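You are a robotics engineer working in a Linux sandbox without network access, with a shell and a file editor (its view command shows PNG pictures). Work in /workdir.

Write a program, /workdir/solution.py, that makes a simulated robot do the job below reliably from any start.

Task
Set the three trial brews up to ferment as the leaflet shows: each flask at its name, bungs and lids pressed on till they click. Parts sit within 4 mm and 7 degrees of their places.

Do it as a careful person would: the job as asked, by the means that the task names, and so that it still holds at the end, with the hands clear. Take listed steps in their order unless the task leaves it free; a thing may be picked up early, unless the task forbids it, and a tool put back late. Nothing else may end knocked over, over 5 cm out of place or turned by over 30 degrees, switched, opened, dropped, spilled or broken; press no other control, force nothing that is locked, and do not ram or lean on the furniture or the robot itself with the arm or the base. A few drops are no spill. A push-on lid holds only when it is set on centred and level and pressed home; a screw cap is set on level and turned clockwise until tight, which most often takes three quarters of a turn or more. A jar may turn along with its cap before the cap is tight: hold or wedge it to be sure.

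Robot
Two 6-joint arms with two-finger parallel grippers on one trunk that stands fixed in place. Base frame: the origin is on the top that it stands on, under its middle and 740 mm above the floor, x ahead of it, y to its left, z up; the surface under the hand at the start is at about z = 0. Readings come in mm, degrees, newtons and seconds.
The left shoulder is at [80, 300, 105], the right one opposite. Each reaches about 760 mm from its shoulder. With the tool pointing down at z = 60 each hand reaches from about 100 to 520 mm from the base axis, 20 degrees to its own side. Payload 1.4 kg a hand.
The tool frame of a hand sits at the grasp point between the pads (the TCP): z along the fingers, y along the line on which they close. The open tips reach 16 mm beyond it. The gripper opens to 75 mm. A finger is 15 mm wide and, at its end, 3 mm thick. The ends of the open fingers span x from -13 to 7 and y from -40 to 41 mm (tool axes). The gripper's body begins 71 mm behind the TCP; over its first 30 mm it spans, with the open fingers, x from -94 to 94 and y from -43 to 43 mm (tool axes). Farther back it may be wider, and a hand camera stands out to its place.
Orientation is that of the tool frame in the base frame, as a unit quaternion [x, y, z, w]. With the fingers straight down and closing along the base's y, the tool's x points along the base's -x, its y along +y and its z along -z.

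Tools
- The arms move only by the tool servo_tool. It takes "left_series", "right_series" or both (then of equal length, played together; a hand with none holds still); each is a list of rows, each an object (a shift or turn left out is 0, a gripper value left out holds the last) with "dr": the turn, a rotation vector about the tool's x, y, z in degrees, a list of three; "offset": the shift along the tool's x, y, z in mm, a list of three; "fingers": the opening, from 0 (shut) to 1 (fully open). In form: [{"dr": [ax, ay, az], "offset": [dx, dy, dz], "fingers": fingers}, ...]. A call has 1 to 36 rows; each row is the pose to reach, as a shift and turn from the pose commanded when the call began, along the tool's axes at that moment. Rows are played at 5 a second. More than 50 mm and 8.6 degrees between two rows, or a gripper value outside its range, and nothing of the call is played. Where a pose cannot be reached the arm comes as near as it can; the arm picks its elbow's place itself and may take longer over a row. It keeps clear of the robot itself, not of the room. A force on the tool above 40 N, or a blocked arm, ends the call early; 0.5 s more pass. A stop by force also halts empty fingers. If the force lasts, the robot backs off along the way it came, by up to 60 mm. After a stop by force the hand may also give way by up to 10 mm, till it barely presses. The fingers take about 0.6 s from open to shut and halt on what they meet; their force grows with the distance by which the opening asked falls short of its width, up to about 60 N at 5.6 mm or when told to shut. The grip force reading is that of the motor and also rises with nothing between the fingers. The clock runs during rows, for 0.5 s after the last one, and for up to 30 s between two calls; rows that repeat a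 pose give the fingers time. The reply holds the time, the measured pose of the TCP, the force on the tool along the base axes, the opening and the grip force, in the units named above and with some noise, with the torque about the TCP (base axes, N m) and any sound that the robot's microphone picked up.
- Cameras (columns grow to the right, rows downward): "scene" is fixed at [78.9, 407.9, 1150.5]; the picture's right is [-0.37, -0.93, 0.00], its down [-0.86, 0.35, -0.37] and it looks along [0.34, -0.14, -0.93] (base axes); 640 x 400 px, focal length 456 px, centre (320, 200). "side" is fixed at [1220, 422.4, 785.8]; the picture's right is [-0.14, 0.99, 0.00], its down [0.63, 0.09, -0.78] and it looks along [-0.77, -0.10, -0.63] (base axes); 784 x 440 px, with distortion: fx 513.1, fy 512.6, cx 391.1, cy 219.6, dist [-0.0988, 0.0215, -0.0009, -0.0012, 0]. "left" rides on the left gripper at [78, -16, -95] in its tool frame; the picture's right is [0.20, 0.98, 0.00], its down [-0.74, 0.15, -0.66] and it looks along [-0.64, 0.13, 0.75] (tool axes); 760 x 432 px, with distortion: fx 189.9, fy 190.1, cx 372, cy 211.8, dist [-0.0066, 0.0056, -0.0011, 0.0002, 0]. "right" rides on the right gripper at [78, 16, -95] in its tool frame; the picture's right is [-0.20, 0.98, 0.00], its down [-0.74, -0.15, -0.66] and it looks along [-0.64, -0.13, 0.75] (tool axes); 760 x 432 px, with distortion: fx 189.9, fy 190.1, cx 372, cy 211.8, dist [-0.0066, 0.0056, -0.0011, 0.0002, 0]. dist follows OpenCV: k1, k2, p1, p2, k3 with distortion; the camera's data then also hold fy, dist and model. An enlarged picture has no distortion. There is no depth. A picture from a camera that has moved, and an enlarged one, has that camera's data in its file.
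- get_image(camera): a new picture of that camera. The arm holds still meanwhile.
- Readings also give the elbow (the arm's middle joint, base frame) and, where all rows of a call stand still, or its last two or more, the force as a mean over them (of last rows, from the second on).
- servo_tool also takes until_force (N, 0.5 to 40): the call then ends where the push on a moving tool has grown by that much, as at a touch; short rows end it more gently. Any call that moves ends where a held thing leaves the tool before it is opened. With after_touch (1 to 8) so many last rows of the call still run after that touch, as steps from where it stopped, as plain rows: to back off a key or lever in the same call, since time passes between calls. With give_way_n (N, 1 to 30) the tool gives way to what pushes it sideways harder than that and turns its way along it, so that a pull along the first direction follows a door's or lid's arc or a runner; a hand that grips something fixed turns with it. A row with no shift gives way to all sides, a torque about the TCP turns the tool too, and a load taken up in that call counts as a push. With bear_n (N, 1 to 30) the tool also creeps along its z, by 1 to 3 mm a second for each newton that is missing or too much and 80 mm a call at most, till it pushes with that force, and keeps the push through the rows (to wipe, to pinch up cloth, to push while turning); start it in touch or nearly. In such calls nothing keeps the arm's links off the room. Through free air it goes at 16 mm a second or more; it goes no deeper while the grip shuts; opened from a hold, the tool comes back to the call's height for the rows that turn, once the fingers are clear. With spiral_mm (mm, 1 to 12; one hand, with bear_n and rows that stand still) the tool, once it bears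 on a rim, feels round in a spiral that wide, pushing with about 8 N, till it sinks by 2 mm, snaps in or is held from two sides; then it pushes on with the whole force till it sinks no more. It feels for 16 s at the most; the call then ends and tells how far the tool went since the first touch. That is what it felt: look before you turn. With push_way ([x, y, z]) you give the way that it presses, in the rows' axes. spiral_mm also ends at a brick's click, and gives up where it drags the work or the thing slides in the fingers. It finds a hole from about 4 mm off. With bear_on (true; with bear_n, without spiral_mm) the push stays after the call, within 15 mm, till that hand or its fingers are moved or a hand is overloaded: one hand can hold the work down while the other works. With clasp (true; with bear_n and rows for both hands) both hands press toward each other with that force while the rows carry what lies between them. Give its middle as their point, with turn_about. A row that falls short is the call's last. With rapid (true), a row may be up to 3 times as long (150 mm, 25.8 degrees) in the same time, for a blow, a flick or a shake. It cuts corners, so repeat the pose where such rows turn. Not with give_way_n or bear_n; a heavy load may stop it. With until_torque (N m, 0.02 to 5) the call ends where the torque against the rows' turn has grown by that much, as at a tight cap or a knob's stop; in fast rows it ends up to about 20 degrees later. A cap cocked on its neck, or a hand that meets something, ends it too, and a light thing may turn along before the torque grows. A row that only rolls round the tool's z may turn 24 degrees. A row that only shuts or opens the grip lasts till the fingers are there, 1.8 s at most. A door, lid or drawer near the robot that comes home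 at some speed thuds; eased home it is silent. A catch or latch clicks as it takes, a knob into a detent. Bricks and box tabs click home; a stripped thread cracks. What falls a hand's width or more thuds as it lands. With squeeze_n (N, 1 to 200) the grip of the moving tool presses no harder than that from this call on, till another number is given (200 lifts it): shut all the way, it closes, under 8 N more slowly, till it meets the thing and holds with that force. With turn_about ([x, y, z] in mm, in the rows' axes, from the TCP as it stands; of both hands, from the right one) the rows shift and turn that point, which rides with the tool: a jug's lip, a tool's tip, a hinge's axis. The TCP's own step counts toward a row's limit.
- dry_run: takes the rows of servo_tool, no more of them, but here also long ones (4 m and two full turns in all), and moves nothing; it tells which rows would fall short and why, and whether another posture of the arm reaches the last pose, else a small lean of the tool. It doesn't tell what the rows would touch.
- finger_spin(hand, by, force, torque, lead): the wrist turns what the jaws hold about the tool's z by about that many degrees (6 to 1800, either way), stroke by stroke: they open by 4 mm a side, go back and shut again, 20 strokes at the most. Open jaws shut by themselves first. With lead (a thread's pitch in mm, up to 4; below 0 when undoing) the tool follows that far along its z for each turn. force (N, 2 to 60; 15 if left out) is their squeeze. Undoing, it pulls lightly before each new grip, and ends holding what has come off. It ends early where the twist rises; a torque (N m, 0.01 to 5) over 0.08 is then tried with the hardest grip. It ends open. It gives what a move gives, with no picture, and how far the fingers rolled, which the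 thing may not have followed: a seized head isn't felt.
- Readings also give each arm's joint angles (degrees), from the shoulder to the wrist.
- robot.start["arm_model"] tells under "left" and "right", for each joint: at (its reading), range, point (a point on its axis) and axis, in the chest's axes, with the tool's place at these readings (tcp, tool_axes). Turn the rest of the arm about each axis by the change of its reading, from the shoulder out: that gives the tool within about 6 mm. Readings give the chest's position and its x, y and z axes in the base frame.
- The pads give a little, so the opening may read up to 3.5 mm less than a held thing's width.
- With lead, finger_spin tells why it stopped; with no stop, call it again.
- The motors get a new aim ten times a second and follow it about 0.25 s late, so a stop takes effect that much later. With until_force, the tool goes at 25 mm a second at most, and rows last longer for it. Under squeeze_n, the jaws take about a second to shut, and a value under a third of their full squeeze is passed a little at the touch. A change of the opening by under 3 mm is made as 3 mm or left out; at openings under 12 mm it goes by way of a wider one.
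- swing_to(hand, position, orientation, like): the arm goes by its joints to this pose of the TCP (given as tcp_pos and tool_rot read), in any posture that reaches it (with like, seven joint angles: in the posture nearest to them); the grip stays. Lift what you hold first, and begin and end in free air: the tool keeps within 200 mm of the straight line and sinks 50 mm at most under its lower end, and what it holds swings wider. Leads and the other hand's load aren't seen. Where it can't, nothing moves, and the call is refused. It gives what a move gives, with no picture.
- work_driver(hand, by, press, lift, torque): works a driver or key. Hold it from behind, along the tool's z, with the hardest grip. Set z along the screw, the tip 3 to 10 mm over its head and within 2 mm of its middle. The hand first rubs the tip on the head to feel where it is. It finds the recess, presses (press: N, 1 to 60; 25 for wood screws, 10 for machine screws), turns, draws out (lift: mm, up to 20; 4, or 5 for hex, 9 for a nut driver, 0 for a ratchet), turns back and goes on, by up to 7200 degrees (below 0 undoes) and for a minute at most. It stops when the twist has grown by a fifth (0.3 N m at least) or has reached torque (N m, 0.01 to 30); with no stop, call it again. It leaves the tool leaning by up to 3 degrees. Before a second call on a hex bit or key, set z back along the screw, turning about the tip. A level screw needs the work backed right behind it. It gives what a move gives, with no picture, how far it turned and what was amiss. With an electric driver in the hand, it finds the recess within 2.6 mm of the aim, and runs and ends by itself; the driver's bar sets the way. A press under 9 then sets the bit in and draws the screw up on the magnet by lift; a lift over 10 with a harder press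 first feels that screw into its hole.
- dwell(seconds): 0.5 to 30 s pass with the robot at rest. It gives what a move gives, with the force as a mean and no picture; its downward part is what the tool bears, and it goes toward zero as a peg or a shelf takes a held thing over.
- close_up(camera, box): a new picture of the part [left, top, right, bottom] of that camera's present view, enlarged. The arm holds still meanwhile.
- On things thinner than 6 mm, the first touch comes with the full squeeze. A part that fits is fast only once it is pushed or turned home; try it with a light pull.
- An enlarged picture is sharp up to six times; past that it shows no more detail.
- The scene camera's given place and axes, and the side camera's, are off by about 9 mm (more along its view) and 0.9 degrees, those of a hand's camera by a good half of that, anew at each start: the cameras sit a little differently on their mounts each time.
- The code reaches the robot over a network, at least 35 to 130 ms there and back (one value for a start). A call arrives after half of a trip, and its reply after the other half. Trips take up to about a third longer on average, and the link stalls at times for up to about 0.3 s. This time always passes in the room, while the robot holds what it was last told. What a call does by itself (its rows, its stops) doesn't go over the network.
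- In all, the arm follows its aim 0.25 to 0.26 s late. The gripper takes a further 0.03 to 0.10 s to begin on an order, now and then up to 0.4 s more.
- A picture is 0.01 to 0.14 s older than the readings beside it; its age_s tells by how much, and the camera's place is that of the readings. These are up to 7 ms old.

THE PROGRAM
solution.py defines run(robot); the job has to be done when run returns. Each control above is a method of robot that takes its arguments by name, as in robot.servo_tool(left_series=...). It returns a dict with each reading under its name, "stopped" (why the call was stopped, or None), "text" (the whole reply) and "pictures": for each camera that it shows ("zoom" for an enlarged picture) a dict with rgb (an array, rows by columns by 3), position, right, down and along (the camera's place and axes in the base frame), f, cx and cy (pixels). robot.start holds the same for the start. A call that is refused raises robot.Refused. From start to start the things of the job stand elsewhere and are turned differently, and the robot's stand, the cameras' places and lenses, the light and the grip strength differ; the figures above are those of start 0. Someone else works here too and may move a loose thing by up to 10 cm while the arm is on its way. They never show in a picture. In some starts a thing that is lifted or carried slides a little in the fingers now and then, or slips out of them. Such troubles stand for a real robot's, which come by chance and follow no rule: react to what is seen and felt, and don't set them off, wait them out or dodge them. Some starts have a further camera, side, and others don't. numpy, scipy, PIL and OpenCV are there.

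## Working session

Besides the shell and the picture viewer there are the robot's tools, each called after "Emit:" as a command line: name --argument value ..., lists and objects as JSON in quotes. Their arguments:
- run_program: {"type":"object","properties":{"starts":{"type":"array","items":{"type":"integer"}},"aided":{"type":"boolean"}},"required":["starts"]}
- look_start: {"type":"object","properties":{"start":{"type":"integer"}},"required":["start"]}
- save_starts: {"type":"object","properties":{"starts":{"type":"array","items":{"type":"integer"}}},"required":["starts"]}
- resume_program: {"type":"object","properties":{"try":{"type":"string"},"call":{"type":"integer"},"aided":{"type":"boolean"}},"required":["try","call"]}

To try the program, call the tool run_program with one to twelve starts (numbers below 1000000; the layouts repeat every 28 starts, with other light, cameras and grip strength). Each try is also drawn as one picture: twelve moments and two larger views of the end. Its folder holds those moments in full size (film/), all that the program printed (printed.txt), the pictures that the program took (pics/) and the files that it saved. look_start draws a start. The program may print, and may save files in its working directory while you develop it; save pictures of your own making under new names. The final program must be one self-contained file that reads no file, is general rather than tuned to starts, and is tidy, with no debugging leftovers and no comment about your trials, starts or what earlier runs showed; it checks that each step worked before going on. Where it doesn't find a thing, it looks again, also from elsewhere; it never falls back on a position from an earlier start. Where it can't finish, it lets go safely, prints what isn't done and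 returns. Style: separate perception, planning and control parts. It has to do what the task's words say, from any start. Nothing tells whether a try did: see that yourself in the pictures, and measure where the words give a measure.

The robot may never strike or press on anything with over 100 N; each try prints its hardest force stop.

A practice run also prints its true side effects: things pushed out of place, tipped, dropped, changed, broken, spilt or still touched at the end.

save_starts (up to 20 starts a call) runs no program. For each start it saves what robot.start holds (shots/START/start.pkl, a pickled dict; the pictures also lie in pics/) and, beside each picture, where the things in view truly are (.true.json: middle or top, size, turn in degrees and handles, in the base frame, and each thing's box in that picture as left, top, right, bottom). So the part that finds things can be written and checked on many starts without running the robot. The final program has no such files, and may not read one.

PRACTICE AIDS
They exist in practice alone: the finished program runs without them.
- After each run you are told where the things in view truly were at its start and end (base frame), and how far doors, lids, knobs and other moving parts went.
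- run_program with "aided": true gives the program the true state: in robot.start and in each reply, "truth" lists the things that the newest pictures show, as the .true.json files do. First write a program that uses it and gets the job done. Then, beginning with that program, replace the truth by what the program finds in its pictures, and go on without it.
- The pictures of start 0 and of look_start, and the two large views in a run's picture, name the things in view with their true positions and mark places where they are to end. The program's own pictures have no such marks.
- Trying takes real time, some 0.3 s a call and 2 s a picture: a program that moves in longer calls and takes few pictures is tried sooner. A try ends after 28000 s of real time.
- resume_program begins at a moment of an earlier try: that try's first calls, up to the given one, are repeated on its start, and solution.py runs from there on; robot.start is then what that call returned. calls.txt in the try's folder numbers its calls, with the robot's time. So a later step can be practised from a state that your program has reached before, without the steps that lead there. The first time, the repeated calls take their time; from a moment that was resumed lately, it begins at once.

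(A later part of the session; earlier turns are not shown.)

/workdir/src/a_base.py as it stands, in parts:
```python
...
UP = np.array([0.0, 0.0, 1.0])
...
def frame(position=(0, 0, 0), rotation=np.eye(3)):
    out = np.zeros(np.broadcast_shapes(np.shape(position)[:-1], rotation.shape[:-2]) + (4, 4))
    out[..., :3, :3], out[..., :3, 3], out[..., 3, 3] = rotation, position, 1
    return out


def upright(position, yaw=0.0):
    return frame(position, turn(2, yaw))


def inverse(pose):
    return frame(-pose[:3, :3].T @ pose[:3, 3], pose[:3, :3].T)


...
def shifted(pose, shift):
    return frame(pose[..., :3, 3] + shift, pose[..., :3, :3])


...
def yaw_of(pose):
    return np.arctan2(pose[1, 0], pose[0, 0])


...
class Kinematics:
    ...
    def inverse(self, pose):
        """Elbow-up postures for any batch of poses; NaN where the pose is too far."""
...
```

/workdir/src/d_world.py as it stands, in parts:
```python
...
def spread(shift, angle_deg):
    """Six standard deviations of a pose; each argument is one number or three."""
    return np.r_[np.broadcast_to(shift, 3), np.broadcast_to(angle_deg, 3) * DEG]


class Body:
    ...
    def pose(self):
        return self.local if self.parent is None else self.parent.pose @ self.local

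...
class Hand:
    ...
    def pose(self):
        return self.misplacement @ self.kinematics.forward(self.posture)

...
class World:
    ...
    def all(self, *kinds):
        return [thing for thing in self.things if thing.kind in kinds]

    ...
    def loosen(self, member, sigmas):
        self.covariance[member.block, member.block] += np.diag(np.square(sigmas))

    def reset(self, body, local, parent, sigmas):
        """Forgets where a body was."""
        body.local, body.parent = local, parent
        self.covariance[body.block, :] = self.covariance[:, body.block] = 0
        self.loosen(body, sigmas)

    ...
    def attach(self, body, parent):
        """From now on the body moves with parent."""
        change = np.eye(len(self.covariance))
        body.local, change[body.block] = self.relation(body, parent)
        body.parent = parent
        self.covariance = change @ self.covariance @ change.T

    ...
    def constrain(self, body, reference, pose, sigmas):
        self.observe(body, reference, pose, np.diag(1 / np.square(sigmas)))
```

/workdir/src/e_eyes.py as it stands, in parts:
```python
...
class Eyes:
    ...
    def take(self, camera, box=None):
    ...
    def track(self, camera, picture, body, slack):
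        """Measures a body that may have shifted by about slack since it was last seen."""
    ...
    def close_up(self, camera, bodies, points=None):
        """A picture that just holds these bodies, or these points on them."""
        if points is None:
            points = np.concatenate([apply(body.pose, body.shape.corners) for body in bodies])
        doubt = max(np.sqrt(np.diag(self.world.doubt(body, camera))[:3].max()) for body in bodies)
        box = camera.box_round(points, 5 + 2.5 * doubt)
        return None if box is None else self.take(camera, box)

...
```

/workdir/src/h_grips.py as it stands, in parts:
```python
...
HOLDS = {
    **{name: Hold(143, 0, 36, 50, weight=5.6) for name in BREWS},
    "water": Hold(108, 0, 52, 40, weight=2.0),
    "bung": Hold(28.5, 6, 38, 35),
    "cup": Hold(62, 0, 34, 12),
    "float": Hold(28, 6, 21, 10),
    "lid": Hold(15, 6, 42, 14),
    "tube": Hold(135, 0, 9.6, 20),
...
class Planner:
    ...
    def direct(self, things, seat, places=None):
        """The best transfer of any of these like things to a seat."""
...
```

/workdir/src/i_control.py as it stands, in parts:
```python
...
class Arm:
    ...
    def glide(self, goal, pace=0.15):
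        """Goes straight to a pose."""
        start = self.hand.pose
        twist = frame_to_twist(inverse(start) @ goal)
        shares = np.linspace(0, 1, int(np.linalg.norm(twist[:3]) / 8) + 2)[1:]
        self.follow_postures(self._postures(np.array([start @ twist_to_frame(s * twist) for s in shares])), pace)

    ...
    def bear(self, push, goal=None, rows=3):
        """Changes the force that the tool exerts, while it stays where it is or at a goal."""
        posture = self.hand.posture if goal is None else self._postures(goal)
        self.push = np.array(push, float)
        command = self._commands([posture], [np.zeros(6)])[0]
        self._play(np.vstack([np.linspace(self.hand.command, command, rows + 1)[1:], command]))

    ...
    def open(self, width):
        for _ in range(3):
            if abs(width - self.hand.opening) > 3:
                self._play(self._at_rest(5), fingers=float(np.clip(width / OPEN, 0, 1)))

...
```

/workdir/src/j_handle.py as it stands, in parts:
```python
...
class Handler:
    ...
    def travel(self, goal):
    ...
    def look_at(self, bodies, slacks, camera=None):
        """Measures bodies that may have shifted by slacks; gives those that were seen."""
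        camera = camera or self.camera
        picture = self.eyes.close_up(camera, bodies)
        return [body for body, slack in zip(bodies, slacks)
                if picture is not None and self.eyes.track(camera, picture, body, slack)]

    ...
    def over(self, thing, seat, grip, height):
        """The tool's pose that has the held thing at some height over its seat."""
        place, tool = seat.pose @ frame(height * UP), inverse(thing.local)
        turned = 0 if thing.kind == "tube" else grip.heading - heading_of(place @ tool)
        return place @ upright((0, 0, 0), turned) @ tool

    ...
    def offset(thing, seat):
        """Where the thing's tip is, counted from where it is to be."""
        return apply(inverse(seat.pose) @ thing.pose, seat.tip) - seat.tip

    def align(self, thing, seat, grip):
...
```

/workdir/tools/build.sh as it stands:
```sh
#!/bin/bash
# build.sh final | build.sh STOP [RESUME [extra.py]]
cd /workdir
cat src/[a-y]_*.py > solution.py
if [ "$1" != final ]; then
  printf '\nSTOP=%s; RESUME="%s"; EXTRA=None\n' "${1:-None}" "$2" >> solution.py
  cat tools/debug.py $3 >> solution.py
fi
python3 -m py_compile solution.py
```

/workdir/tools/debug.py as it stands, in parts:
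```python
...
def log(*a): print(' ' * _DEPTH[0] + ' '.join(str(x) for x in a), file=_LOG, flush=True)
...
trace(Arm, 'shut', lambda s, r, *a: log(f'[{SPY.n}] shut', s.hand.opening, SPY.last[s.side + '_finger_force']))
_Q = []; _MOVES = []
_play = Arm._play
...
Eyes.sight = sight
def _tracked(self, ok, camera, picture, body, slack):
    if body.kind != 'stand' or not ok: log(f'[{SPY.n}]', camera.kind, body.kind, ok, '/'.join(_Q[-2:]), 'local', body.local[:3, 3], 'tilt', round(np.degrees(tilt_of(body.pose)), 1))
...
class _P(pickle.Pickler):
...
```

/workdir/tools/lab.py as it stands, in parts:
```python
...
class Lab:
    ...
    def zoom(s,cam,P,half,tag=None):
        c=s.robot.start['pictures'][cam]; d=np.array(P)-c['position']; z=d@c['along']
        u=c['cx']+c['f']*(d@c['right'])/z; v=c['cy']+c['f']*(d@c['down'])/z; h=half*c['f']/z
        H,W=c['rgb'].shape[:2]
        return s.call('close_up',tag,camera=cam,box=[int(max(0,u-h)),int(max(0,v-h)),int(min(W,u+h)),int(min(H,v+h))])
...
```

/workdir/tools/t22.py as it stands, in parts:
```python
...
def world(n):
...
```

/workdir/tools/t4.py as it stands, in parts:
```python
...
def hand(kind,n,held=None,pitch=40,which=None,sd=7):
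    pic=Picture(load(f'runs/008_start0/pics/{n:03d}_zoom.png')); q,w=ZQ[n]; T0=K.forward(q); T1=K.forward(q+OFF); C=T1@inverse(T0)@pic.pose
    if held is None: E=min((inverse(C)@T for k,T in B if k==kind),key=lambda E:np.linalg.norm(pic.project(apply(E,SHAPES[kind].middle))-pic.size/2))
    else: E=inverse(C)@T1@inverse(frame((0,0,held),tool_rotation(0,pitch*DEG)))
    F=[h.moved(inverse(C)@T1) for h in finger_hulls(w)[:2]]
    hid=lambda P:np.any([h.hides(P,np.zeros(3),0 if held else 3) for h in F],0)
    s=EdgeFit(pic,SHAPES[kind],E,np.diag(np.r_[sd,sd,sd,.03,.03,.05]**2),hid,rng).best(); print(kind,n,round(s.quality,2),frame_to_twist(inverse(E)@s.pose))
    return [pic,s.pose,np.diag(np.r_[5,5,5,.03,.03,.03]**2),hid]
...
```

View /workdir/out/m.png

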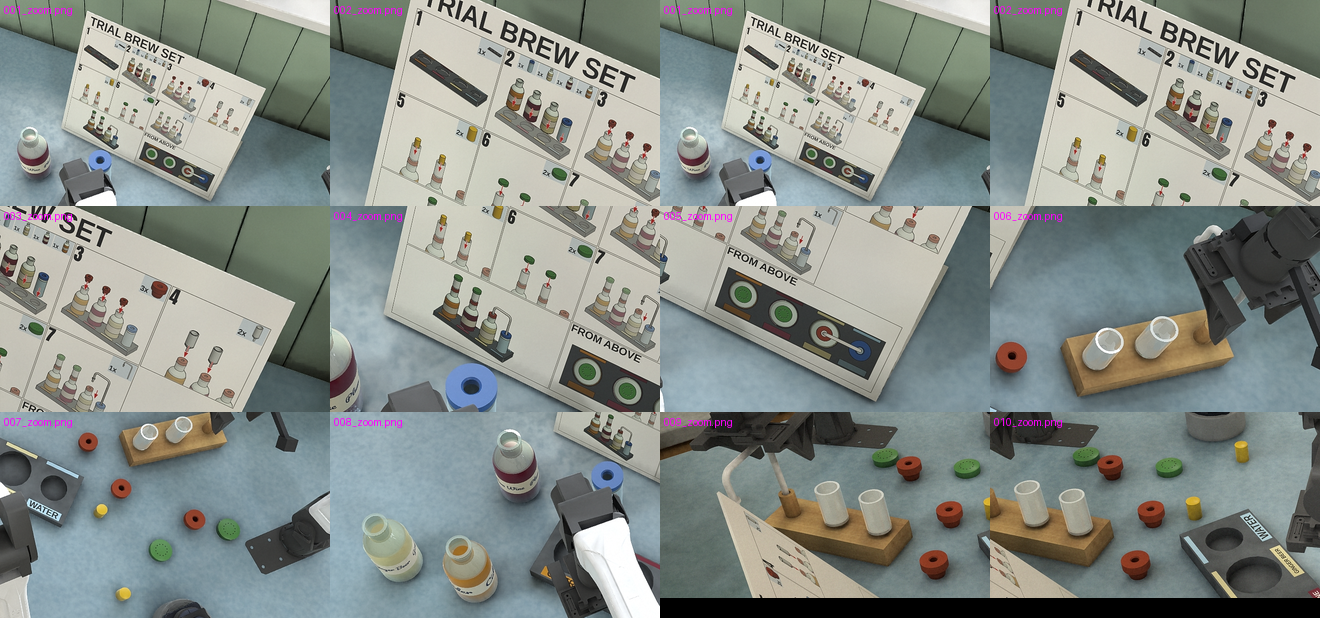

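```bash
cd /workdir && cat > tools/xc.py <<'EOF'
BOIL = ('left_', 'right_', 'chest', 'left joints', 'right joints', 'time_s')
def said(): return [l for l in SPY.last['text'].split('\n') if not l.startswith(BOIL)]
def tr(thing): return [(t['name'][:8], t['centre'], t['foot_top_z']) for t in SPY.truth or [] if np.linalg.norm(np.array(t['centre'][:2]) - thing.pose[:2, 3]) < 45]
def save(job):
    with open(f'ck_{SPY.n}.pkl', 'wb') as f: _P(f).dump(job)
    log('== saved', SPY.n, f'real {time.time() - _T0:.0f} wait {SPY.wait:.0f}')
def bring(job, kind, name):
    seat = job.seat(kind, name)
    transfer = job.planner.direct([t for t in job.world.all(kind) if t not in job.placed.values()], seat)
    H = job.handlers[transfer.hand]; thing = transfer.thing; grip = transfer.leave
    H.take(thing, transfer.take); H.travel(H.over(thing, seat, grip, seat.hover + 4)); H.align(thing, seat, grip)
    job.tmp = H, thing, seat, grip; job.placed[kind, name] = thing
    save(job)
    return job.tmp
def let_go(H, thing, seat, grip):
    H.arm.push = np.zeros(3); H.arm.open(HOLDS[thing.kind].opening); log(said())
    H.world.attach(thing, seat.base); H.world.loosen(thing, spread((2, 2, 5), 3))
    H.arm.glide(shifted(H.hand.pose, grip.away)); H.look_at([thing, seat.base], [H.SLID, H.NUDGED]); log(tr(thing))
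EOF
cat > tools/x5.py <<'EOF'
def EXTRA(job):
    job.eyes.cameras['left'].mount = frame((77.05, -16.75, -94.22), job.eyes.cameras['left'].mount[:3, :3])
    H, thing, seat, grip = bring(job, 'bung', 'ginger')
    H.arm.glide(H.over(thing, seat, grip, 14), 0.08); H.look_at([thing, seat.base], [H.SLID, H.NUDGED]); log(H.offset(thing, seat), tr(thing))
    let_go(H, thing, seat, grip); save(job)
EOF
tools/build.sh None /workdir/runs/013_start0/ck_178.pkl "tools/xc.py tools/x5.py"
```

```text
(no output)
```

Emit:
resume_program --try "runs/013_start0" --call 178 --aided true

```text
start 0: the program ran to its end; ended at 287 s after 28 calls; force stops 0; side effects: none; picture: runs/022_start0/film.png
truly, at the start (base frame, mm): flask stand middle [441.0, 209.0, 12.0], turned -139.0 degrees; cider flask middle [576.0, 471.0, 78.0], turned -145.0 degrees; plum wine flask middle [725.0, 341.0, 78.0], turned -140.0 degrees; ginger beer flask middle [659.0, 579.0, 78.0], turned -106.0 degrees; catch jar middle [628.0, 212.0, 58.0], turned -134.0 degrees; airlock cup middle [347.0, -98.0, 52.0], turned -99.0 degrees; airlock float middle [253.0, 36.0, 15.0], turned -136.0 degrees; airlock cup middle [335.0, -167.0, 52.0], turned -99.0 degrees; airlock float middle [94.0, 69.0, 15.0], turned -147.0 degrees; blow-off tube middle [370.0, -247.0, 88.0], turned 173.0 degrees; bored bung middle [391.0, -5.0, 14.0], turned -153.0 degrees; bored bung middle [277.0, -21.0, 14.0], turned -101.0 degrees; bored bung middle [168.0, -124.0, 14.0], turned -133.0 degrees; airlock lid middle [141.0, -39.0, 6.0], turned -133.0 degrees; airlock lid middle [128.0, -183.0, 6.0], turned -140.0 degrees; airlock holder middle [335.0, -172.0, 35.0], turned -99.0 degrees
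truly, at the end (base frame, mm): flask stand middle [441.0, 209.0, 12.0], turned -139.0 degrees; cider flask middle [555.0, 299.0, 86.0], turned -163.0 degrees; plum wine flask middle [473.0, 231.0, 86.0], turned -168.0 degrees; ginger beer flask middle [395.0, 162.0, 86.0], turned -142.0 degrees; catch jar middle [328.0, 102.0, 66.0], turned -163.0 degrees; airlock cup middle [347.0, -98.0, 52.0], turned -99.0 degrees; airlock float middle [253.0, 36.0, 15.0], turned -136.0 degrees; airlock cup middle [335.0, -167.0, 52.0], turned -99.0 degrees; airlock float middle [94.0, 69.0, 15.0], turned -147.0 degrees; blow-off tube middle [370.0, -247.0, 88.0], turned 173.0 degrees; bored bung middle [391.0, -5.0, 14.0], turned -153.0 degrees; bored bung middle [393.0, 161.0, 169.0], turned -74.0 degrees; bored bung middle [168.0, -124.0, 14.0], turned -133.0 degrees; airlock lid middle [141.0, -39.0, 6.0], turned -133.0 degrees; airlock lid middle [128.0, -183.0, 6.0], turned -140.0 degrees; airlock holder middle [335.0, -172.0, 35.0], turned -99.0 degrees
calls 206 sim 287 real 59 wait 51
```

```bash
cd /workdir && cat $(ls -d runs/* | tail -1)/log.txt | tail -22 | cut -c1-260
```

```text
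 [195] left ginger True 64/65 local [65.8  5.9  7.7] tilt 0.3
 [196] come_in miss [-0.2 -0.4 -0.9] dq [-4 20 -9 15 -6  6] z 203.9
 [197] left bung True 74/74 local [15.4  0.4 29.8] tilt 0.5
 [197] left ginger True 65/65 local [65.8  5.9  7.8] tilt 0.3
 [198] come_in miss [-0.5  0.1  0.2] dq [  9  -2  -5  15 -25 -15] z 205.0
 [199] left bung True 75/75 local [15.4  0.4 29.8] tilt 0.3
 [199] left ginger True 64/64 local [65.8  6.   7.8] tilt 0.3
 [200] come_in miss [ 0.9 -0.5  0.9] dq [  3   9 -20  -8 -10  -4] z 205.7
 [201] left bung True 74/74 local [15.4  0.4 29.8] tilt 0.2
 [201] left ginger True 66/66 local [65.8  6.   7.8] tilt 0.3
 offset [-0.6  0.6 24.7] true [('ginger b', [395.0, 162.0, 86.0], [8.0, 163.0]), ('bored bu', [396.0, 161.0, 186.0], [172.0, 200.0])]
== saved 201 real 50 wait 43
[202] glide miss [-0.3  0.4 -0.3] dq [ 6  5 -5 18 -3  1] z 194.5
[203] left bung True 69/69 local [15.4  0.4 29.9] tilt 0.4
[203] left ginger True 62/62 local [65.8  6.   7.8] tilt 0.3
[ 0.9  0.5 13.8] [('ginger b', [395.0, 162.0, 86.0], [8.0, 163.0]), ('bored bu', [394.0, 161.0, 175.0], [161.0, 189.0])]
[]
[205] glide miss [ 0.2  0.1 -1.9] dq [ 5 19 16 -4 -3  3] z 222.3
[206] left bung True 18/70 local [ -1.8  -2.9 147.7] tilt 25.1
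[206] left ginger True 60/60 local [65.8  6.   7.7] tilt 0.2
[('ginger b', [395.0, 162.0, 86.0], [8.0, 163.0]), ('bored bu', [393.0, 161.0, 169.0], [148.0, 191.0])]
== saved 206 real 59 wait 51
```

```bash
cd /workdir && python3 - <<'EOF'
import cv2,glob,numpy as np
f=sorted(glob.glob('runs/022_start0/pics/*zoom.png'))[-2:]; print(f)
ims=[cv2.imread(x) for x in f]; print(ims[0].shape)
out=[cv2.resize(i[int(i.shape[0]*.55):,int(i.shape[1]*.3):int(i.shape[1]*.65)],None,fx=2.4,fy=2.4,interpolation=cv2.INTER_CUBIC) for i in ims]
cv2.imwrite('out/m.png',np.hstack([o[:min(x.shape[0] for x in out)] for o in out]))
EOF
```

```text
['runs/022_start0/pics/238_zoom.png', 'runs/022_start0/pics/241_zoom.png']
(434, 760, 3)
```

View /workdir/out/m.png

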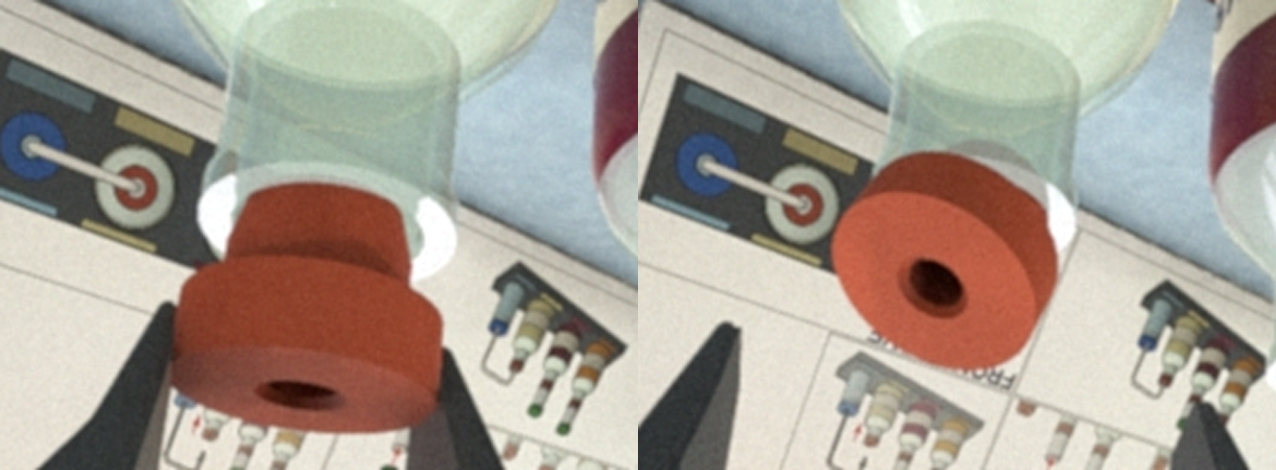

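```bash
cd /workdir && cat > tools/x6.py <<'EOF'
def tilt(thing, seat): return np.degrees((inverse(seat.pose) @ thing.pose)[:2, 2])
def EXTRA(job):
    H, thing, seat, grip = job.tmp; arm = H.arm
    def show():
        pic = job.eyes.close_up(H.camera, [thing]); job.eyes.track(H.camera, pic, thing, H.SLID); H.look_at([seat.base], [H.NUDGED])
        log('   off', H.offset(thing, seat), 'tilt', tilt(thing, seat), 'F', SPY.last['left_force'], 'w', H.hand.opening, tr(thing)[-1][1:], said())
    for h in (15, 12, 9, 7, 5, 3):
        arm.glide(H.over(thing, seat, grip, h), 0.05); show()
    arm.bias = np.zeros(6)
    for force in (6, 12, 17, 21, 25, 29, 33):
        arm.bear(-force * UP, H.over(thing, seat, grip, H.offset(thing, seat)[2])); log(said()); show()
    arm.bear((0, 0, 0), rows=5); show(); save(job)
EOF
sed -i "s/^def _tracked(self, ok, camera, picture, body, slack):/def _tracked(self, ok, camera, picture, body, slack):\n    if QUIET and ok: return/; s/^_Q = \[\]; _MOVES = \[\]/_Q = []; _MOVES = []; QUIET = False/" tools/debug.py; echo "QUIET = True" >> tools/x6.py
tools/build.sh None /workdir/runs/022_start0/ck_201.pkl "tools/xc.py tools/x6.py"
```

```text
(no output)
```

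Emit:
resume_program --try "runs/022_start0" --call 201 --aided true

```text
start 0: the program ran to its end; ended at 309 s after 42 calls; force stops 0; side effects: tb bung is still touched; picture: runs/023_start0/film.png
truly, at the start (base frame, mm): flask stand middle [441.0, 209.0, 12.0], turned -139.0 degrees; cider flask middle [576.0, 471.0, 78.0], turned -145.0 degrees; plum wine flask middle [725.0, 341.0, 78.0], turned -140.0 degrees; ginger beer flask middle [659.0, 579.0, 78.0], turned -106.0 degrees; catch jar middle [628.0, 212.0, 58.0], turned -134.0 degrees; airlock cup middle [347.0, -98.0, 52.0], turned -99.0 degrees; airlock float middle [253.0, 36.0, 15.0], turned -136.0 degrees; airlock cup middle [335.0, -167.0, 52.0], turned -99.0 degrees; airlock float middle [94.0, 69.0, 15.0], turned -147.0 degrees; blow-off tube middle [370.0, -247.0, 88.0], turned 173.0 degrees; bored bung middle [391.0, -5.0, 14.0], turned -153.0 degrees; bored bung middle [277.0, -21.0, 14.0], turned -101.0 degrees; bored bung middle [168.0, -124.0, 14.0], turned -133.0 degrees; airlock lid middle [141.0, -39.0, 6.0], turned -133.0 degrees; airlock lid middle [128.0, -183.0, 6.0], turned -140.0 degrees; airlock holder middle [335.0, -172.0, 35.0], turned -99.0 degrees
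truly, at the end (base frame, mm): flask stand middle [441.0, 209.0, 12.0], turned -139.0 degrees; cider flask middle [555.0, 299.0, 86.0], turned -163.0 degrees; plum wine flask middle [473.0, 231.0, 86.0], turned -168.0 degrees; ginger beer flask middle [396.0, 163.0, 86.0], turned -145.0 degrees; catch jar middle [328.0, 102.0, 66.0], turned -163.0 degrees; airlock cup middle [347.0, -98.0, 52.0], turned -99.0 degrees; airlock float middle [253.0, 36.0, 15.0], turned -136.0 degrees; airlock cup middle [335.0, -167.0, 52.0], turned -99.0 degrees; airlock float middle [94.0, 69.0, 15.0], turned -147.0 degrees; blow-off tube middle [370.0, -247.0, 88.0], turned 173.0 degrees; bored bung middle [391.0, -5.0, 14.0], turned -153.0 degrees; bored bung middle [397.0, 161.0, 162.0], turned -65.0 degrees; bored bung middle [168.0, -124.0, 14.0], turned -133.0 degrees; airlock lid middle [141.0, -39.0, 6.0], turned -133.0 degrees; airlock lid middle [128.0, -183.0, 6.0], turned -140.0 degrees; airlock holder middle [335.0, -172.0, 35.0], turned -99.0 degrees
calls 243 sim 309 real 95 wait 60
```

```bash
cd /workdir && cat $(ls -d runs/* | tail -1)/log.txt | grep -v '^\[\]' | cut -c1-200
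```

```text
[202] glide miss [-0.8  0.4  0.1] dq [ 2 -3 -8 27  0  0] z 196.0
   off [ 1.2  0.4 15.2] tilt [-0.1  0.1] F [2.1, -2.0, 2.6] w 36.7 ([394.0, 161.0, 176.0], [162.0, 190.0]) []
[205] glide miss [-0.5 -0.6  1.1] dq [ -7   0 -25  25  -7   9] z 193.9
   off [ 1.   1.6 13.2] tilt [ 0.  -0.1] F [-0.1, 0.3, 2.6] w 36.7 ([394.0, 161.0, 174.0], [160.0, 188.0]) []
[208] glide miss [ 1.7 -0.7  3.8] dq [  5 -52   8 -75 -12  -7] z 193.6
   off [-2.2  1.  12.9] tilt [ 1.1 -0.1] F [-1.1, 0.3, 0.7] w 36.7 ([397.0, 160.0, 174.0], [160.0, 188.0]) []
[211] glide miss [ 1.4 -0.8  5.1] dq [ -1 -52 -23 -43  -3   1] z 192.9
   off [-1.9  1.  12.4] tilt [ 1.2 -0. ] F [-0.7, -0.1, 3.6] w 36.7 ([397.0, 161.0, 174.0], [159.0, 188.0]) []
[214] glide miss [ 1.6 -1.1  7.1] dq [ -2 -71 -37 -46  -8   4] z 192.9
   off [-2.1  0.9 12.3] tilt [ 1.5 -0.1] F [0.5, -1.2, 5.2] w 36.7 ([397.0, 160.0, 173.0], [159.0, 188.0]) []
[217] glide miss [ 1.7 -0.9  8.8] dq [  0 -95 -39 -54  -4   7] z 192.5
   off [-2.3  1.  12. ] tilt [ 1.9 -0.1] F [0.1, -0.7, 5.2] w 36.7 ([398.0, 160.0, 173.0], [158.0, 188.0]) []
[220] bear [-0. -0. -6.] [384.8 161.5 192.2] F [-1.8, -0.1, 3.1]
   off [-1.7  0.8 11.9] tilt [ 0.5 -0.2] F [-1.8, -0.1, 3.1] w 36.7 ([397.0, 161.0, 173.0], [159.0, 187.0]) []
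[223] bear [ -0.  -0. -12.] [384.1 158.9 192.2] F [1.0, 0.9, 8.6]
   off [-1.5  0.8 11.8] tilt [ 0.4 -0.3] F [1.0, 0.9, 8.6] w 36.7 ([397.0, 161.0, 173.0], [159.0, 187.0]) []
[226] bear [ -0.  -0. -17.] [383.7 159.6 191.9] F [-1.0, 0.9, 14.6]
   off [-1.   0.5 11.3] tilt [ 0.2 -0.4] F [-1.0, 0.9, 14.6] w 36.7 ([397.0, 161.0, 172.0], [158.0, 186.0]) []
[229] bear [ -0.  -0. -21.] [383.  159.4 189.1] F [0.1, 0.1, 18.0]
   off [-1.3  1.1 10.3] tilt [ 0.  -0.4] F [0.1, 0.1, 18.0] w 36.7 ([397.0, 161.0, 171.0], [157.0, 186.0]) []
[232] bear [ -0.  -0. -25.] [382.4 161.  179.9] F [1.5, -2.3, 20.0]
   off [-1.   0.7  1.2] tilt [ 5.2 -1.5] F [1.5, -2.3, 20.0] w 36.7 ([396.0, 161.0, 163.0], [146.0, 179.0]) []
[235] bear [ -0.  -0. -29.] [383.9 158.8 178.6] F [-2.0, 1.0, 24.2]
['heard: snap']
   off [-0.8  1.   0.1] tilt [ 1.2 -1.1] F [-2.0, 1.0, 24.2] w 36.6 ([396.0, 161.0, 162.0], [147.0, 177.0]) ['heard: snap']
[238] bear [ -0.  -0. -33.] [384.5 158.4 179.9] F [-2.4, 0.8, 28.6]
   off [-0.4  1.2  0.5] tilt [ 0.7 -0.8] F [-2.4, 0.8, 28.6] w 36.6 ([396.0, 161.0, 162.0], [147.0, 176.0]) []
[241] bear [0 0 0] [385.6 161.8 181.4] F [-1.0, 0.2, 1.1]
   off [0.1 1.5 1.5] tilt [ 1.  -0.1] F [-1.0, 0.2, 1.1] w 36.6 ([397.0, 161.0, 162.0], [147.0, 177.0]) []
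== saved 243 real 95 wait 60
```

```bash
cd /workdir && cat >> tools/xc.py <<'EOF'
def tilt(thing, seat): return np.degrees((inverse(seat.pose) @ thing.pose)[:2, 2])
def show(job):
    H, thing, seat, grip = job.tmp; words = said()
    H.look_at([thing, *seat.bases], [H.SLID] + [H.NUDGED] * len(seat.bases))
    log('   off', H.offset(thing, seat), 'tilt', tilt(thing, seat), 'F', SPY.last['left_force'], 'w', H.hand.opening, 'q', _Q[-4:], [t[1:] for t in tr(thing) if t[1][2] > 150], words)
EOF
cat > tools/x7.py <<'EOF'
def EXTRA(job):
    global QUIET
    let_go(*job.tmp)
    H, thing, seat, grip = bring(job, 'cup', 'ginger'); arm = H.arm; QUIET = True
    for h in (22, 17, 12, 7, 3, 0):
        arm.glide(H.over(thing, seat, grip, h), 0.05); show(job)
    arm.bias = np.zeros(6)
    for force in (4, 8, 12):
        arm.bear(-force * UP, H.over(thing, seat, grip, H.offset(thing, seat)[2])); show(job)
    arm.bear((0, 0, 0), rows=5); QUIET = False; let_go(*job.tmp); save(job)
EOF
tools/build.sh None /workdir/runs/023_start0/ck_243.pkl "tools/xc.py tools/x7.py"
```

```text
(no output)
```

Emit:
resume_program --try "runs/023_start0" --call 243 --aided true

```text
start 0: the program ran to its end; ended at 372 s after 49 calls; force stops 0; side effects: none; picture: runs/024_start0/film.png
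truly, at the start (base frame, mm): flask stand middle [441.0, 209.0, 12.0], turned -139.0 degrees; cider flask middle [576.0, 471.0, 78.0], turned -145.0 degrees; plum wine flask middle [725.0, 341.0, 78.0], turned -140.0 degrees; ginger beer flask middle [659.0, 579.0, 78.0], turned -106.0 degrees; catch jar middle [628.0, 212.0, 58.0], turned -134.0 degrees; airlock cup middle [347.0, -98.0, 52.0], turned -99.0 degrees; airlock float middle [253.0, 36.0, 15.0], turned -136.0 degrees; airlock cup middle [335.0, -167.0, 52.0], turned -99.0 degrees; airlock float middle [94.0, 69.0, 15.0], turned -147.0 degrees; blow-off tube middle [370.0, -247.0, 88.0], turned 173.0 degrees; bored bung middle [391.0, -5.0, 14.0], turned -153.0 degrees; bored bung middle [277.0, -21.0, 14.0], turned -101.0 degrees; bored bung middle [168.0, -124.0, 14.0], turned -133.0 degrees; airlock lid middle [141.0, -39.0, 6.0], turned -133.0 degrees; airlock lid middle [128.0, -183.0, 6.0], turned -140.0 degrees; airlock holder middle [335.0, -172.0, 35.0], turned -99.0 degrees
truly, at the end (base frame, mm): flask stand middle [441.0, 209.0, 12.0], turned -139.0 degrees; cider flask middle [555.0, 299.0, 86.0], turned -163.0 degrees; plum wine flask middle [473.0, 231.0, 86.0], turned -168.0 degrees; ginger beer flask middle [396.0, 163.0, 86.0], turned -145.0 degrees; catch jar middle [328.0, 102.0, 66.0], turned -163.0 degrees; airlock cup middle [396.0, 164.0, 195.0], turned -56.0 degrees; airlock float middle [253.0, 36.0, 15.0], turned -136.0 degrees; airlock cup middle [335.0, -167.0, 52.0], turned -99.0 degrees; airlock float middle [94.0, 69.0, 15.0], turned -147.0 degrees; blow-off tube middle [370.0, -247.0, 88.0], turned 173.0 degrees; bored bung middle [391.0, -5.0, 14.0], turned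 -153.0 degrees; bored bung middle [396.0, 163.0, 161.0], turned -55.0 degrees; bored bung middle [168.0, -124.0, 14.0], turned -133.0 degrees; airlock lid middle [141.0, -39.0, 6.0], turned -133.0 degrees; airlock lid middle [128.0, -183.0, 6.0], turned -140.0 degrees; airlock holder middle [335.0, -171.0, 35.0], turned -99.0 degrees
calls 292 sim 372 real 102 wait 64
```

```bash
cd /workdir && cat $(ls -d runs/* | tail -1)/log.txt | grep -v '^\[\]' | cut -c1-220
```

```text
[245] glide miss [ 2.1  0.4 -2.6] dq [ 21  39  19 -38  -2 -12] z 208.8
[246] left bung True 80/80 local [ -0.1   0.4 139.4] tilt 1.2
[246] left ginger True 55/54 local [64.8  5.2  7.6] tilt 0.2
[('ginger b', [396.0, 163.0, 86.0], [8.0, 163.0]), ('bored bu', [396.0, 163.0, 162.0], [148.0, 176.0])]
[246 t313] take cup h-69/p35/s0.96
 [247 t317] travel 
 [249] round left ho tu cu cu li bu bu 
 [250] left cup True 83/82 local [-74.8  -0.2  10.4] tilt 0.2
 [251] glide miss [-1.9  2.2 -2.3] dq [ -5 -17  58   7   5 -10] z 80.9
 [252] come_in miss [-1.7  1.7 -1.5] dq [-13 -20  49   5  26   5] z 71.3
 [253] left cup True 77/80 local [-74.8  -0.2  10.3] tilt 0.2
 [254] come_in miss [-0.2  0.5 -0.4] dq [ 12  -1   8   4 -31  -2] z 72.3
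 [255] left cup True 76/75 local [-74.8  -0.3  10.3] tilt 0.3
 [256] shut 32.5 16.5
 [257] glide miss [-0.2  1.3 -6.6] dq [  5  28  89 -62   4   2] z 106.5
 [258] left cup True 64/67 local [35.7  0.7 50.9] tilt 0.1
[258 t333] travel 
[259 t337] align cup  h-25/p35/s1.00
 [260] round left ho tu pl ci cu bu bu 
 [261] scene cup False -/- local [35.7  0.7 50.8] tilt 0.8
 [261] scene bung False -/- local [ -1.1   0.4 139.4] tilt 1.2
 [262] left cup True 66/66 local [35.8  0.6 50.9] tilt 0.7
 [262] left bung True 89/89 local [ -1.    0.4 139.4] tilt 1.1
 [263] come_in miss [-0.7  0.7 -2. ] dq [ 1 26 -5 43 12  8] z 244.0
 [264] left cup True 74/73 local [35.9  0.6 51. ] tilt 0.2
 [264] left bung True 87/87 local [ -0.9   0.4 139.5] tilt 1.0
 [265] come_in miss [-1.5  0.6  0.5] dq [ -2 -20   2  29  -3 -18] z 246.6
 [266] left cup True 72/73 local [35.9  0.6 51. ] tilt 0.9
 [266] left bung True 86/86 local [ -0.8   0.4 139.5] tilt 1.0
 [267] come_in miss [-0.5 -0.5 -1.7] dq [ -3 -23  65 -43 -14   7] z 244.5
 [268] left cup True 74/73 local [35.9  0.6 51.1] tilt 1.0
 [268] left bung True 86/86 local [ -0.8   0.4 139.6] tilt 1.0
 [269] come_in miss [1.  0.5 0.2] dq [ 18  28 -36  20 -13 -12] z 246.5
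 [270] left cup True 67/68 local [35.9  0.6 51.1] tilt 0.9
 [270] left bung True 85/85 local [ -0.7   0.3 139.6] tilt 1.0
 offset [-0.1 -0.3 30.3] true [('ginger b', [396.0, 163.0, 86.0], [8.0, 163.0]), ('airlock ', [396.0, 163.0, 226.0], [183.0, 268.0]), ('bored bu', [396.0, 163.0, 162.0], [148.0, 176.0])]
== saved 270 real 71 wait 34
[271] glide miss [-0.6  0.5  0.1] dq [ 5 -1 -9 26 -4  0] z 238.4
   off [ 1.4  0.5 22.2] tilt [-0.2 -0. ] F [2.0, -0.5, 0.4] w 32.5 q ['72', '72', '87', '87'] [([395.0, 163.0, 218.0], [175.0, 260.0]), ([396.0, 163.0, 162.0], [148.0, 176.0])] []
[273] glide miss [0.2 0.1 0.2] dq [  4  21 -32  29  -6  -4] z 233.5
   off [ 0.3  0.5 17.3] tilt [-0.1  0.1] F [1.9, -0.7, 0.6] w 32.5 q ['73', '74', '85', '86'] [([396.0, 163.0, 213.0], [170.0, 255.0]), ([396.0, 163.0, 162.0], [148.0, 176.0])] []
[275] glide miss [-0.7 -0.   0. ] dq [ -7   4 -12  27   4  -8] z 228.4
   off [ 1.   0.5 11.7] tilt [-0.2  0.1] F [2.2, -1.3, 2.2] w 32.5 q ['74', '74', '77', '77'] [([395.0, 163.0, 207.0], [165.0, 250.0]), ([396.0, 163.0, 162.0], [148.0, 176.0])] []
[277] glide miss [ 0.3  2.  -0.9] dq [ 37 -17  38 -21 -12  -5] z 222.5
   off [0.6 0.5 6. ] tilt [ 0.1 -0.1] F [2.3, -1.7, 2.1] w 32.5 q ['81', '81', '72', '72'] [([395.0, 163.0, 202.0], [159.0, 244.0]), ([396.0, 163.0, 162.0], [148.0, 176.0])] []
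[279] glide miss [ 0.2  0.5 -1.5] dq [  5   1  29 -17   7  -3] z 217.9
   off [ 0.8 -0.3  1.6] tilt [-0.1  0.2] F [1.6, -1.1, 1.2] w 32.5 q ['82', '82', '75', '75'] [([396.0, 163.0, 197.0], [155.0, 239.0]), ([396.0, 163.0, 162.0], [148.0, 176.0])] []
[281] glide miss [0.8 1.8 0.1] dq [ 26  19 -29  30  12  -6] z 216.6
   off [ 1.  -0.2  0.2] tilt [-0.1  0.2] F [1.9, -0.1, 3.2] w 32.3 q ['80', '80', '76', '75'] [([396.0, 163.0, 196.0], [154.0, 238.0]), ([396.0, 163.0, 162.0], [148.0, 176.0])] []
[283] bear [-0. -0. -4.] [390.4 161.7 216.8] F [-0.5, -0.5, 3.9]
   off [ 0.8 -0.3  0.3] tilt [0.2 0.1] F [-0.5, -0.5, 3.9] w 32.3 q ['81', '81', '73', '73'] [([396.0, 163.0, 196.0], [154.0, 238.0]), ([396.0, 163.0, 162.0], [148.0, 176.0])] []
[285] bear [-0. -0. -8.] [389.9 160.2 217. ] F [1.3, -1.3, 9.2]
   off [0.7 0.  0.3] tilt [0.2 0.1] F [1.3, -1.3, 9.2] w 32.5 q ['80', '80', '74', '74'] [([395.0, 164.0, 196.0], [153.0, 238.0]), ([396.0, 163.0, 162.0], [147.0, 176.0])] []
[287] bear [ -0.  -0. -12.] [390.  161.8 215.9] F [1.3, -0.3, 10.5]
   off [ 0.3 -0.4 -0.3] tilt [0.1 0.2] F [1.3, -0.3, 10.5] w 32.3 q ['77', '78', '71', '70'] [([396.0, 164.0, 195.0], [153.0, 237.0]), ([396.0, 163.0, 161.0], [147.0, 175.0])] []
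[289] bear [0 0 0] [390.3 161.6 215.8] F [0.9, -0.4, 0.4]
[291] glide miss [ 0.1 -0.9 -2.4] dq [-15   6  47 -34   7  14] z 243.2
[292] left cup True 78/78 local [ 1.9 -1.6  5.6] tilt 0.4
[292] left bung True 71/71 local [ -0.4   0.3 139.8] tilt 0.9
[('ginger b', [396.0, 163.0, 86.0], [8.0, 163.0]), ('airlock ', [396.0, 164.0, 195.0], [153.0, 237.0]), ('bored bu', [396.0, 163.0, 161.0], [147.0, 175.0])]
== saved 292 real 102 wait 64
```

```bash
cd /workdir && cat > tools/x8.py <<'EOF'
def EXTRA(job):
    global QUIET
    cup = job.placed['cup', 'ginger']; job.world.constrain(cup, cup.parent, upright((0, 0, 6), yaw_of(cup.local)), spread(0.3, (1, 1, 30)))
    H, thing, seat, grip = bring(job, 'float', 'ginger'); arm = H.arm; QUIET = True
    for h in (48, 41):
        arm.glide(H.over(thing, seat, grip, h), 0.05); show(job)
    H.arm.open(HOLDS[thing.kind].opening); log(said()); H.world.reset(thing, seat.local, seat.base, spread(2, 2))
    H.arm.glide(shifted(H.hand.pose, grip.away)); H.look_at([thing, seat.base], [H.SLID, H.NUDGED]); log(tr(thing))
    job.eyes.close_up(job.eyes.cameras['side'], [cup]); save(job); QUIET = False
    H, thing, seat, grip = bring(job, 'lid', 'ginger'); arm = H.arm; QUIET = True
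    for h in (12, 9, 6, 3):
        arm.glide(H.over(thing, seat, grip, h), 0.05); show(job)
    arm.bias = np.zeros(6)
    for force in (4, 8, 12, 16, 20, 24):
        arm.bear(-force * UP, H.over(thing, seat, grip, H.offset(thing, seat)[2])); w = said(); show(job)
        if w: break
    arm.bear((0, 0, 0), rows=5); QUIET = False; let_go(*job.tmp); save(job)
EOF
sed -i 's/"lid": Hold(15, 6, 42, 14)/"lid": Hold(15, 6, 42.6, 30)/' src/h_grips.py
tools/build.sh None /workdir/runs/024_start0/ck_292.pkl "tools/xc.py tools/x8.py"
```

```text
(no output)
```

Emit:
resume_program --try "runs/024_start0" --call 292 --aided true

```text
start 0: the program ran to its end; ended at 474 s after 78 calls; force stops 0; side effects: none; picture: runs/025_start0/film.png
truly, at the start (base frame, mm): flask stand middle [441.0, 209.0, 12.0], turned -139.0 degrees; cider flask middle [576.0, 471.0, 78.0], turned -145.0 degrees; plum wine flask middle [725.0, 341.0, 78.0], turned -140.0 degrees; ginger beer flask middle [659.0, 579.0, 78.0], turned -106.0 degrees; catch jar middle [628.0, 212.0, 58.0], turned -134.0 degrees; airlock cup middle [347.0, -98.0, 52.0], turned -99.0 degrees; airlock float middle [253.0, 36.0, 15.0], turned -136.0 degrees; airlock cup middle [335.0, -167.0, 52.0], turned -99.0 degrees; airlock float middle [94.0, 69.0, 15.0], turned -147.0 degrees; blow-off tube middle [370.0, -247.0, 88.0], turned 173.0 degrees; bored bung middle [391.0, -5.0, 14.0], turned -153.0 degrees; bored bung middle [277.0, -21.0, 14.0], turned -101.0 degrees; bored bung middle [168.0, -124.0, 14.0], turned -133.0 degrees; airlock lid middle [141.0, -39.0, 6.0], turned -133.0 degrees; airlock lid middle [128.0, -183.0, 6.0], turned -140.0 degrees; airlock holder middle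 [335.0, -172.0, 35.0], turned -99.0 degrees
truly, at the end (base frame, mm): flask stand middle [441.0, 209.0, 12.0], turned -139.0 degrees; cider flask middle [555.0, 299.0, 86.0], turned -163.0 degrees; plum wine flask middle [473.0, 231.0, 86.0], turned -168.0 degrees; ginger beer flask middle [396.0, 163.0, 86.0], turned -145.0 degrees; catch jar middle [328.0, 102.0, 66.0], turned -163.0 degrees; airlock cup middle [396.0, 162.0, 195.0], turned -57.0 degrees; airlock float middle [393.0, 162.0, 203.0], turned -106.0 degrees; airlock cup middle [335.0, -167.0, 52.0], turned -99.0 degrees; airlock float middle [94.0, 69.0, 15.0], turned -147.0 degrees; blow-off tube middle [370.0, -247.0, 88.0], turned 173.0 degrees; bored bung middle [391.0, -5.0, 14.0], turned -153.0 degrees; bored bung middle [396.0, 163.0, 161.0], turned -55.0 degrees; bored bung middle [168.0, -124.0, 14.0], turned -133.0 degrees; airlock lid middle [396.0, 162.0, 235.0], turned -58.0 degrees; airlock lid middle [128.0, -183.0, 6.0], turned -140.0 degrees; airlock holder middle [335.0, -171.0, 35.0], turned -99.0 degrees
calls 370 sim 474 real 171 wait 113
```

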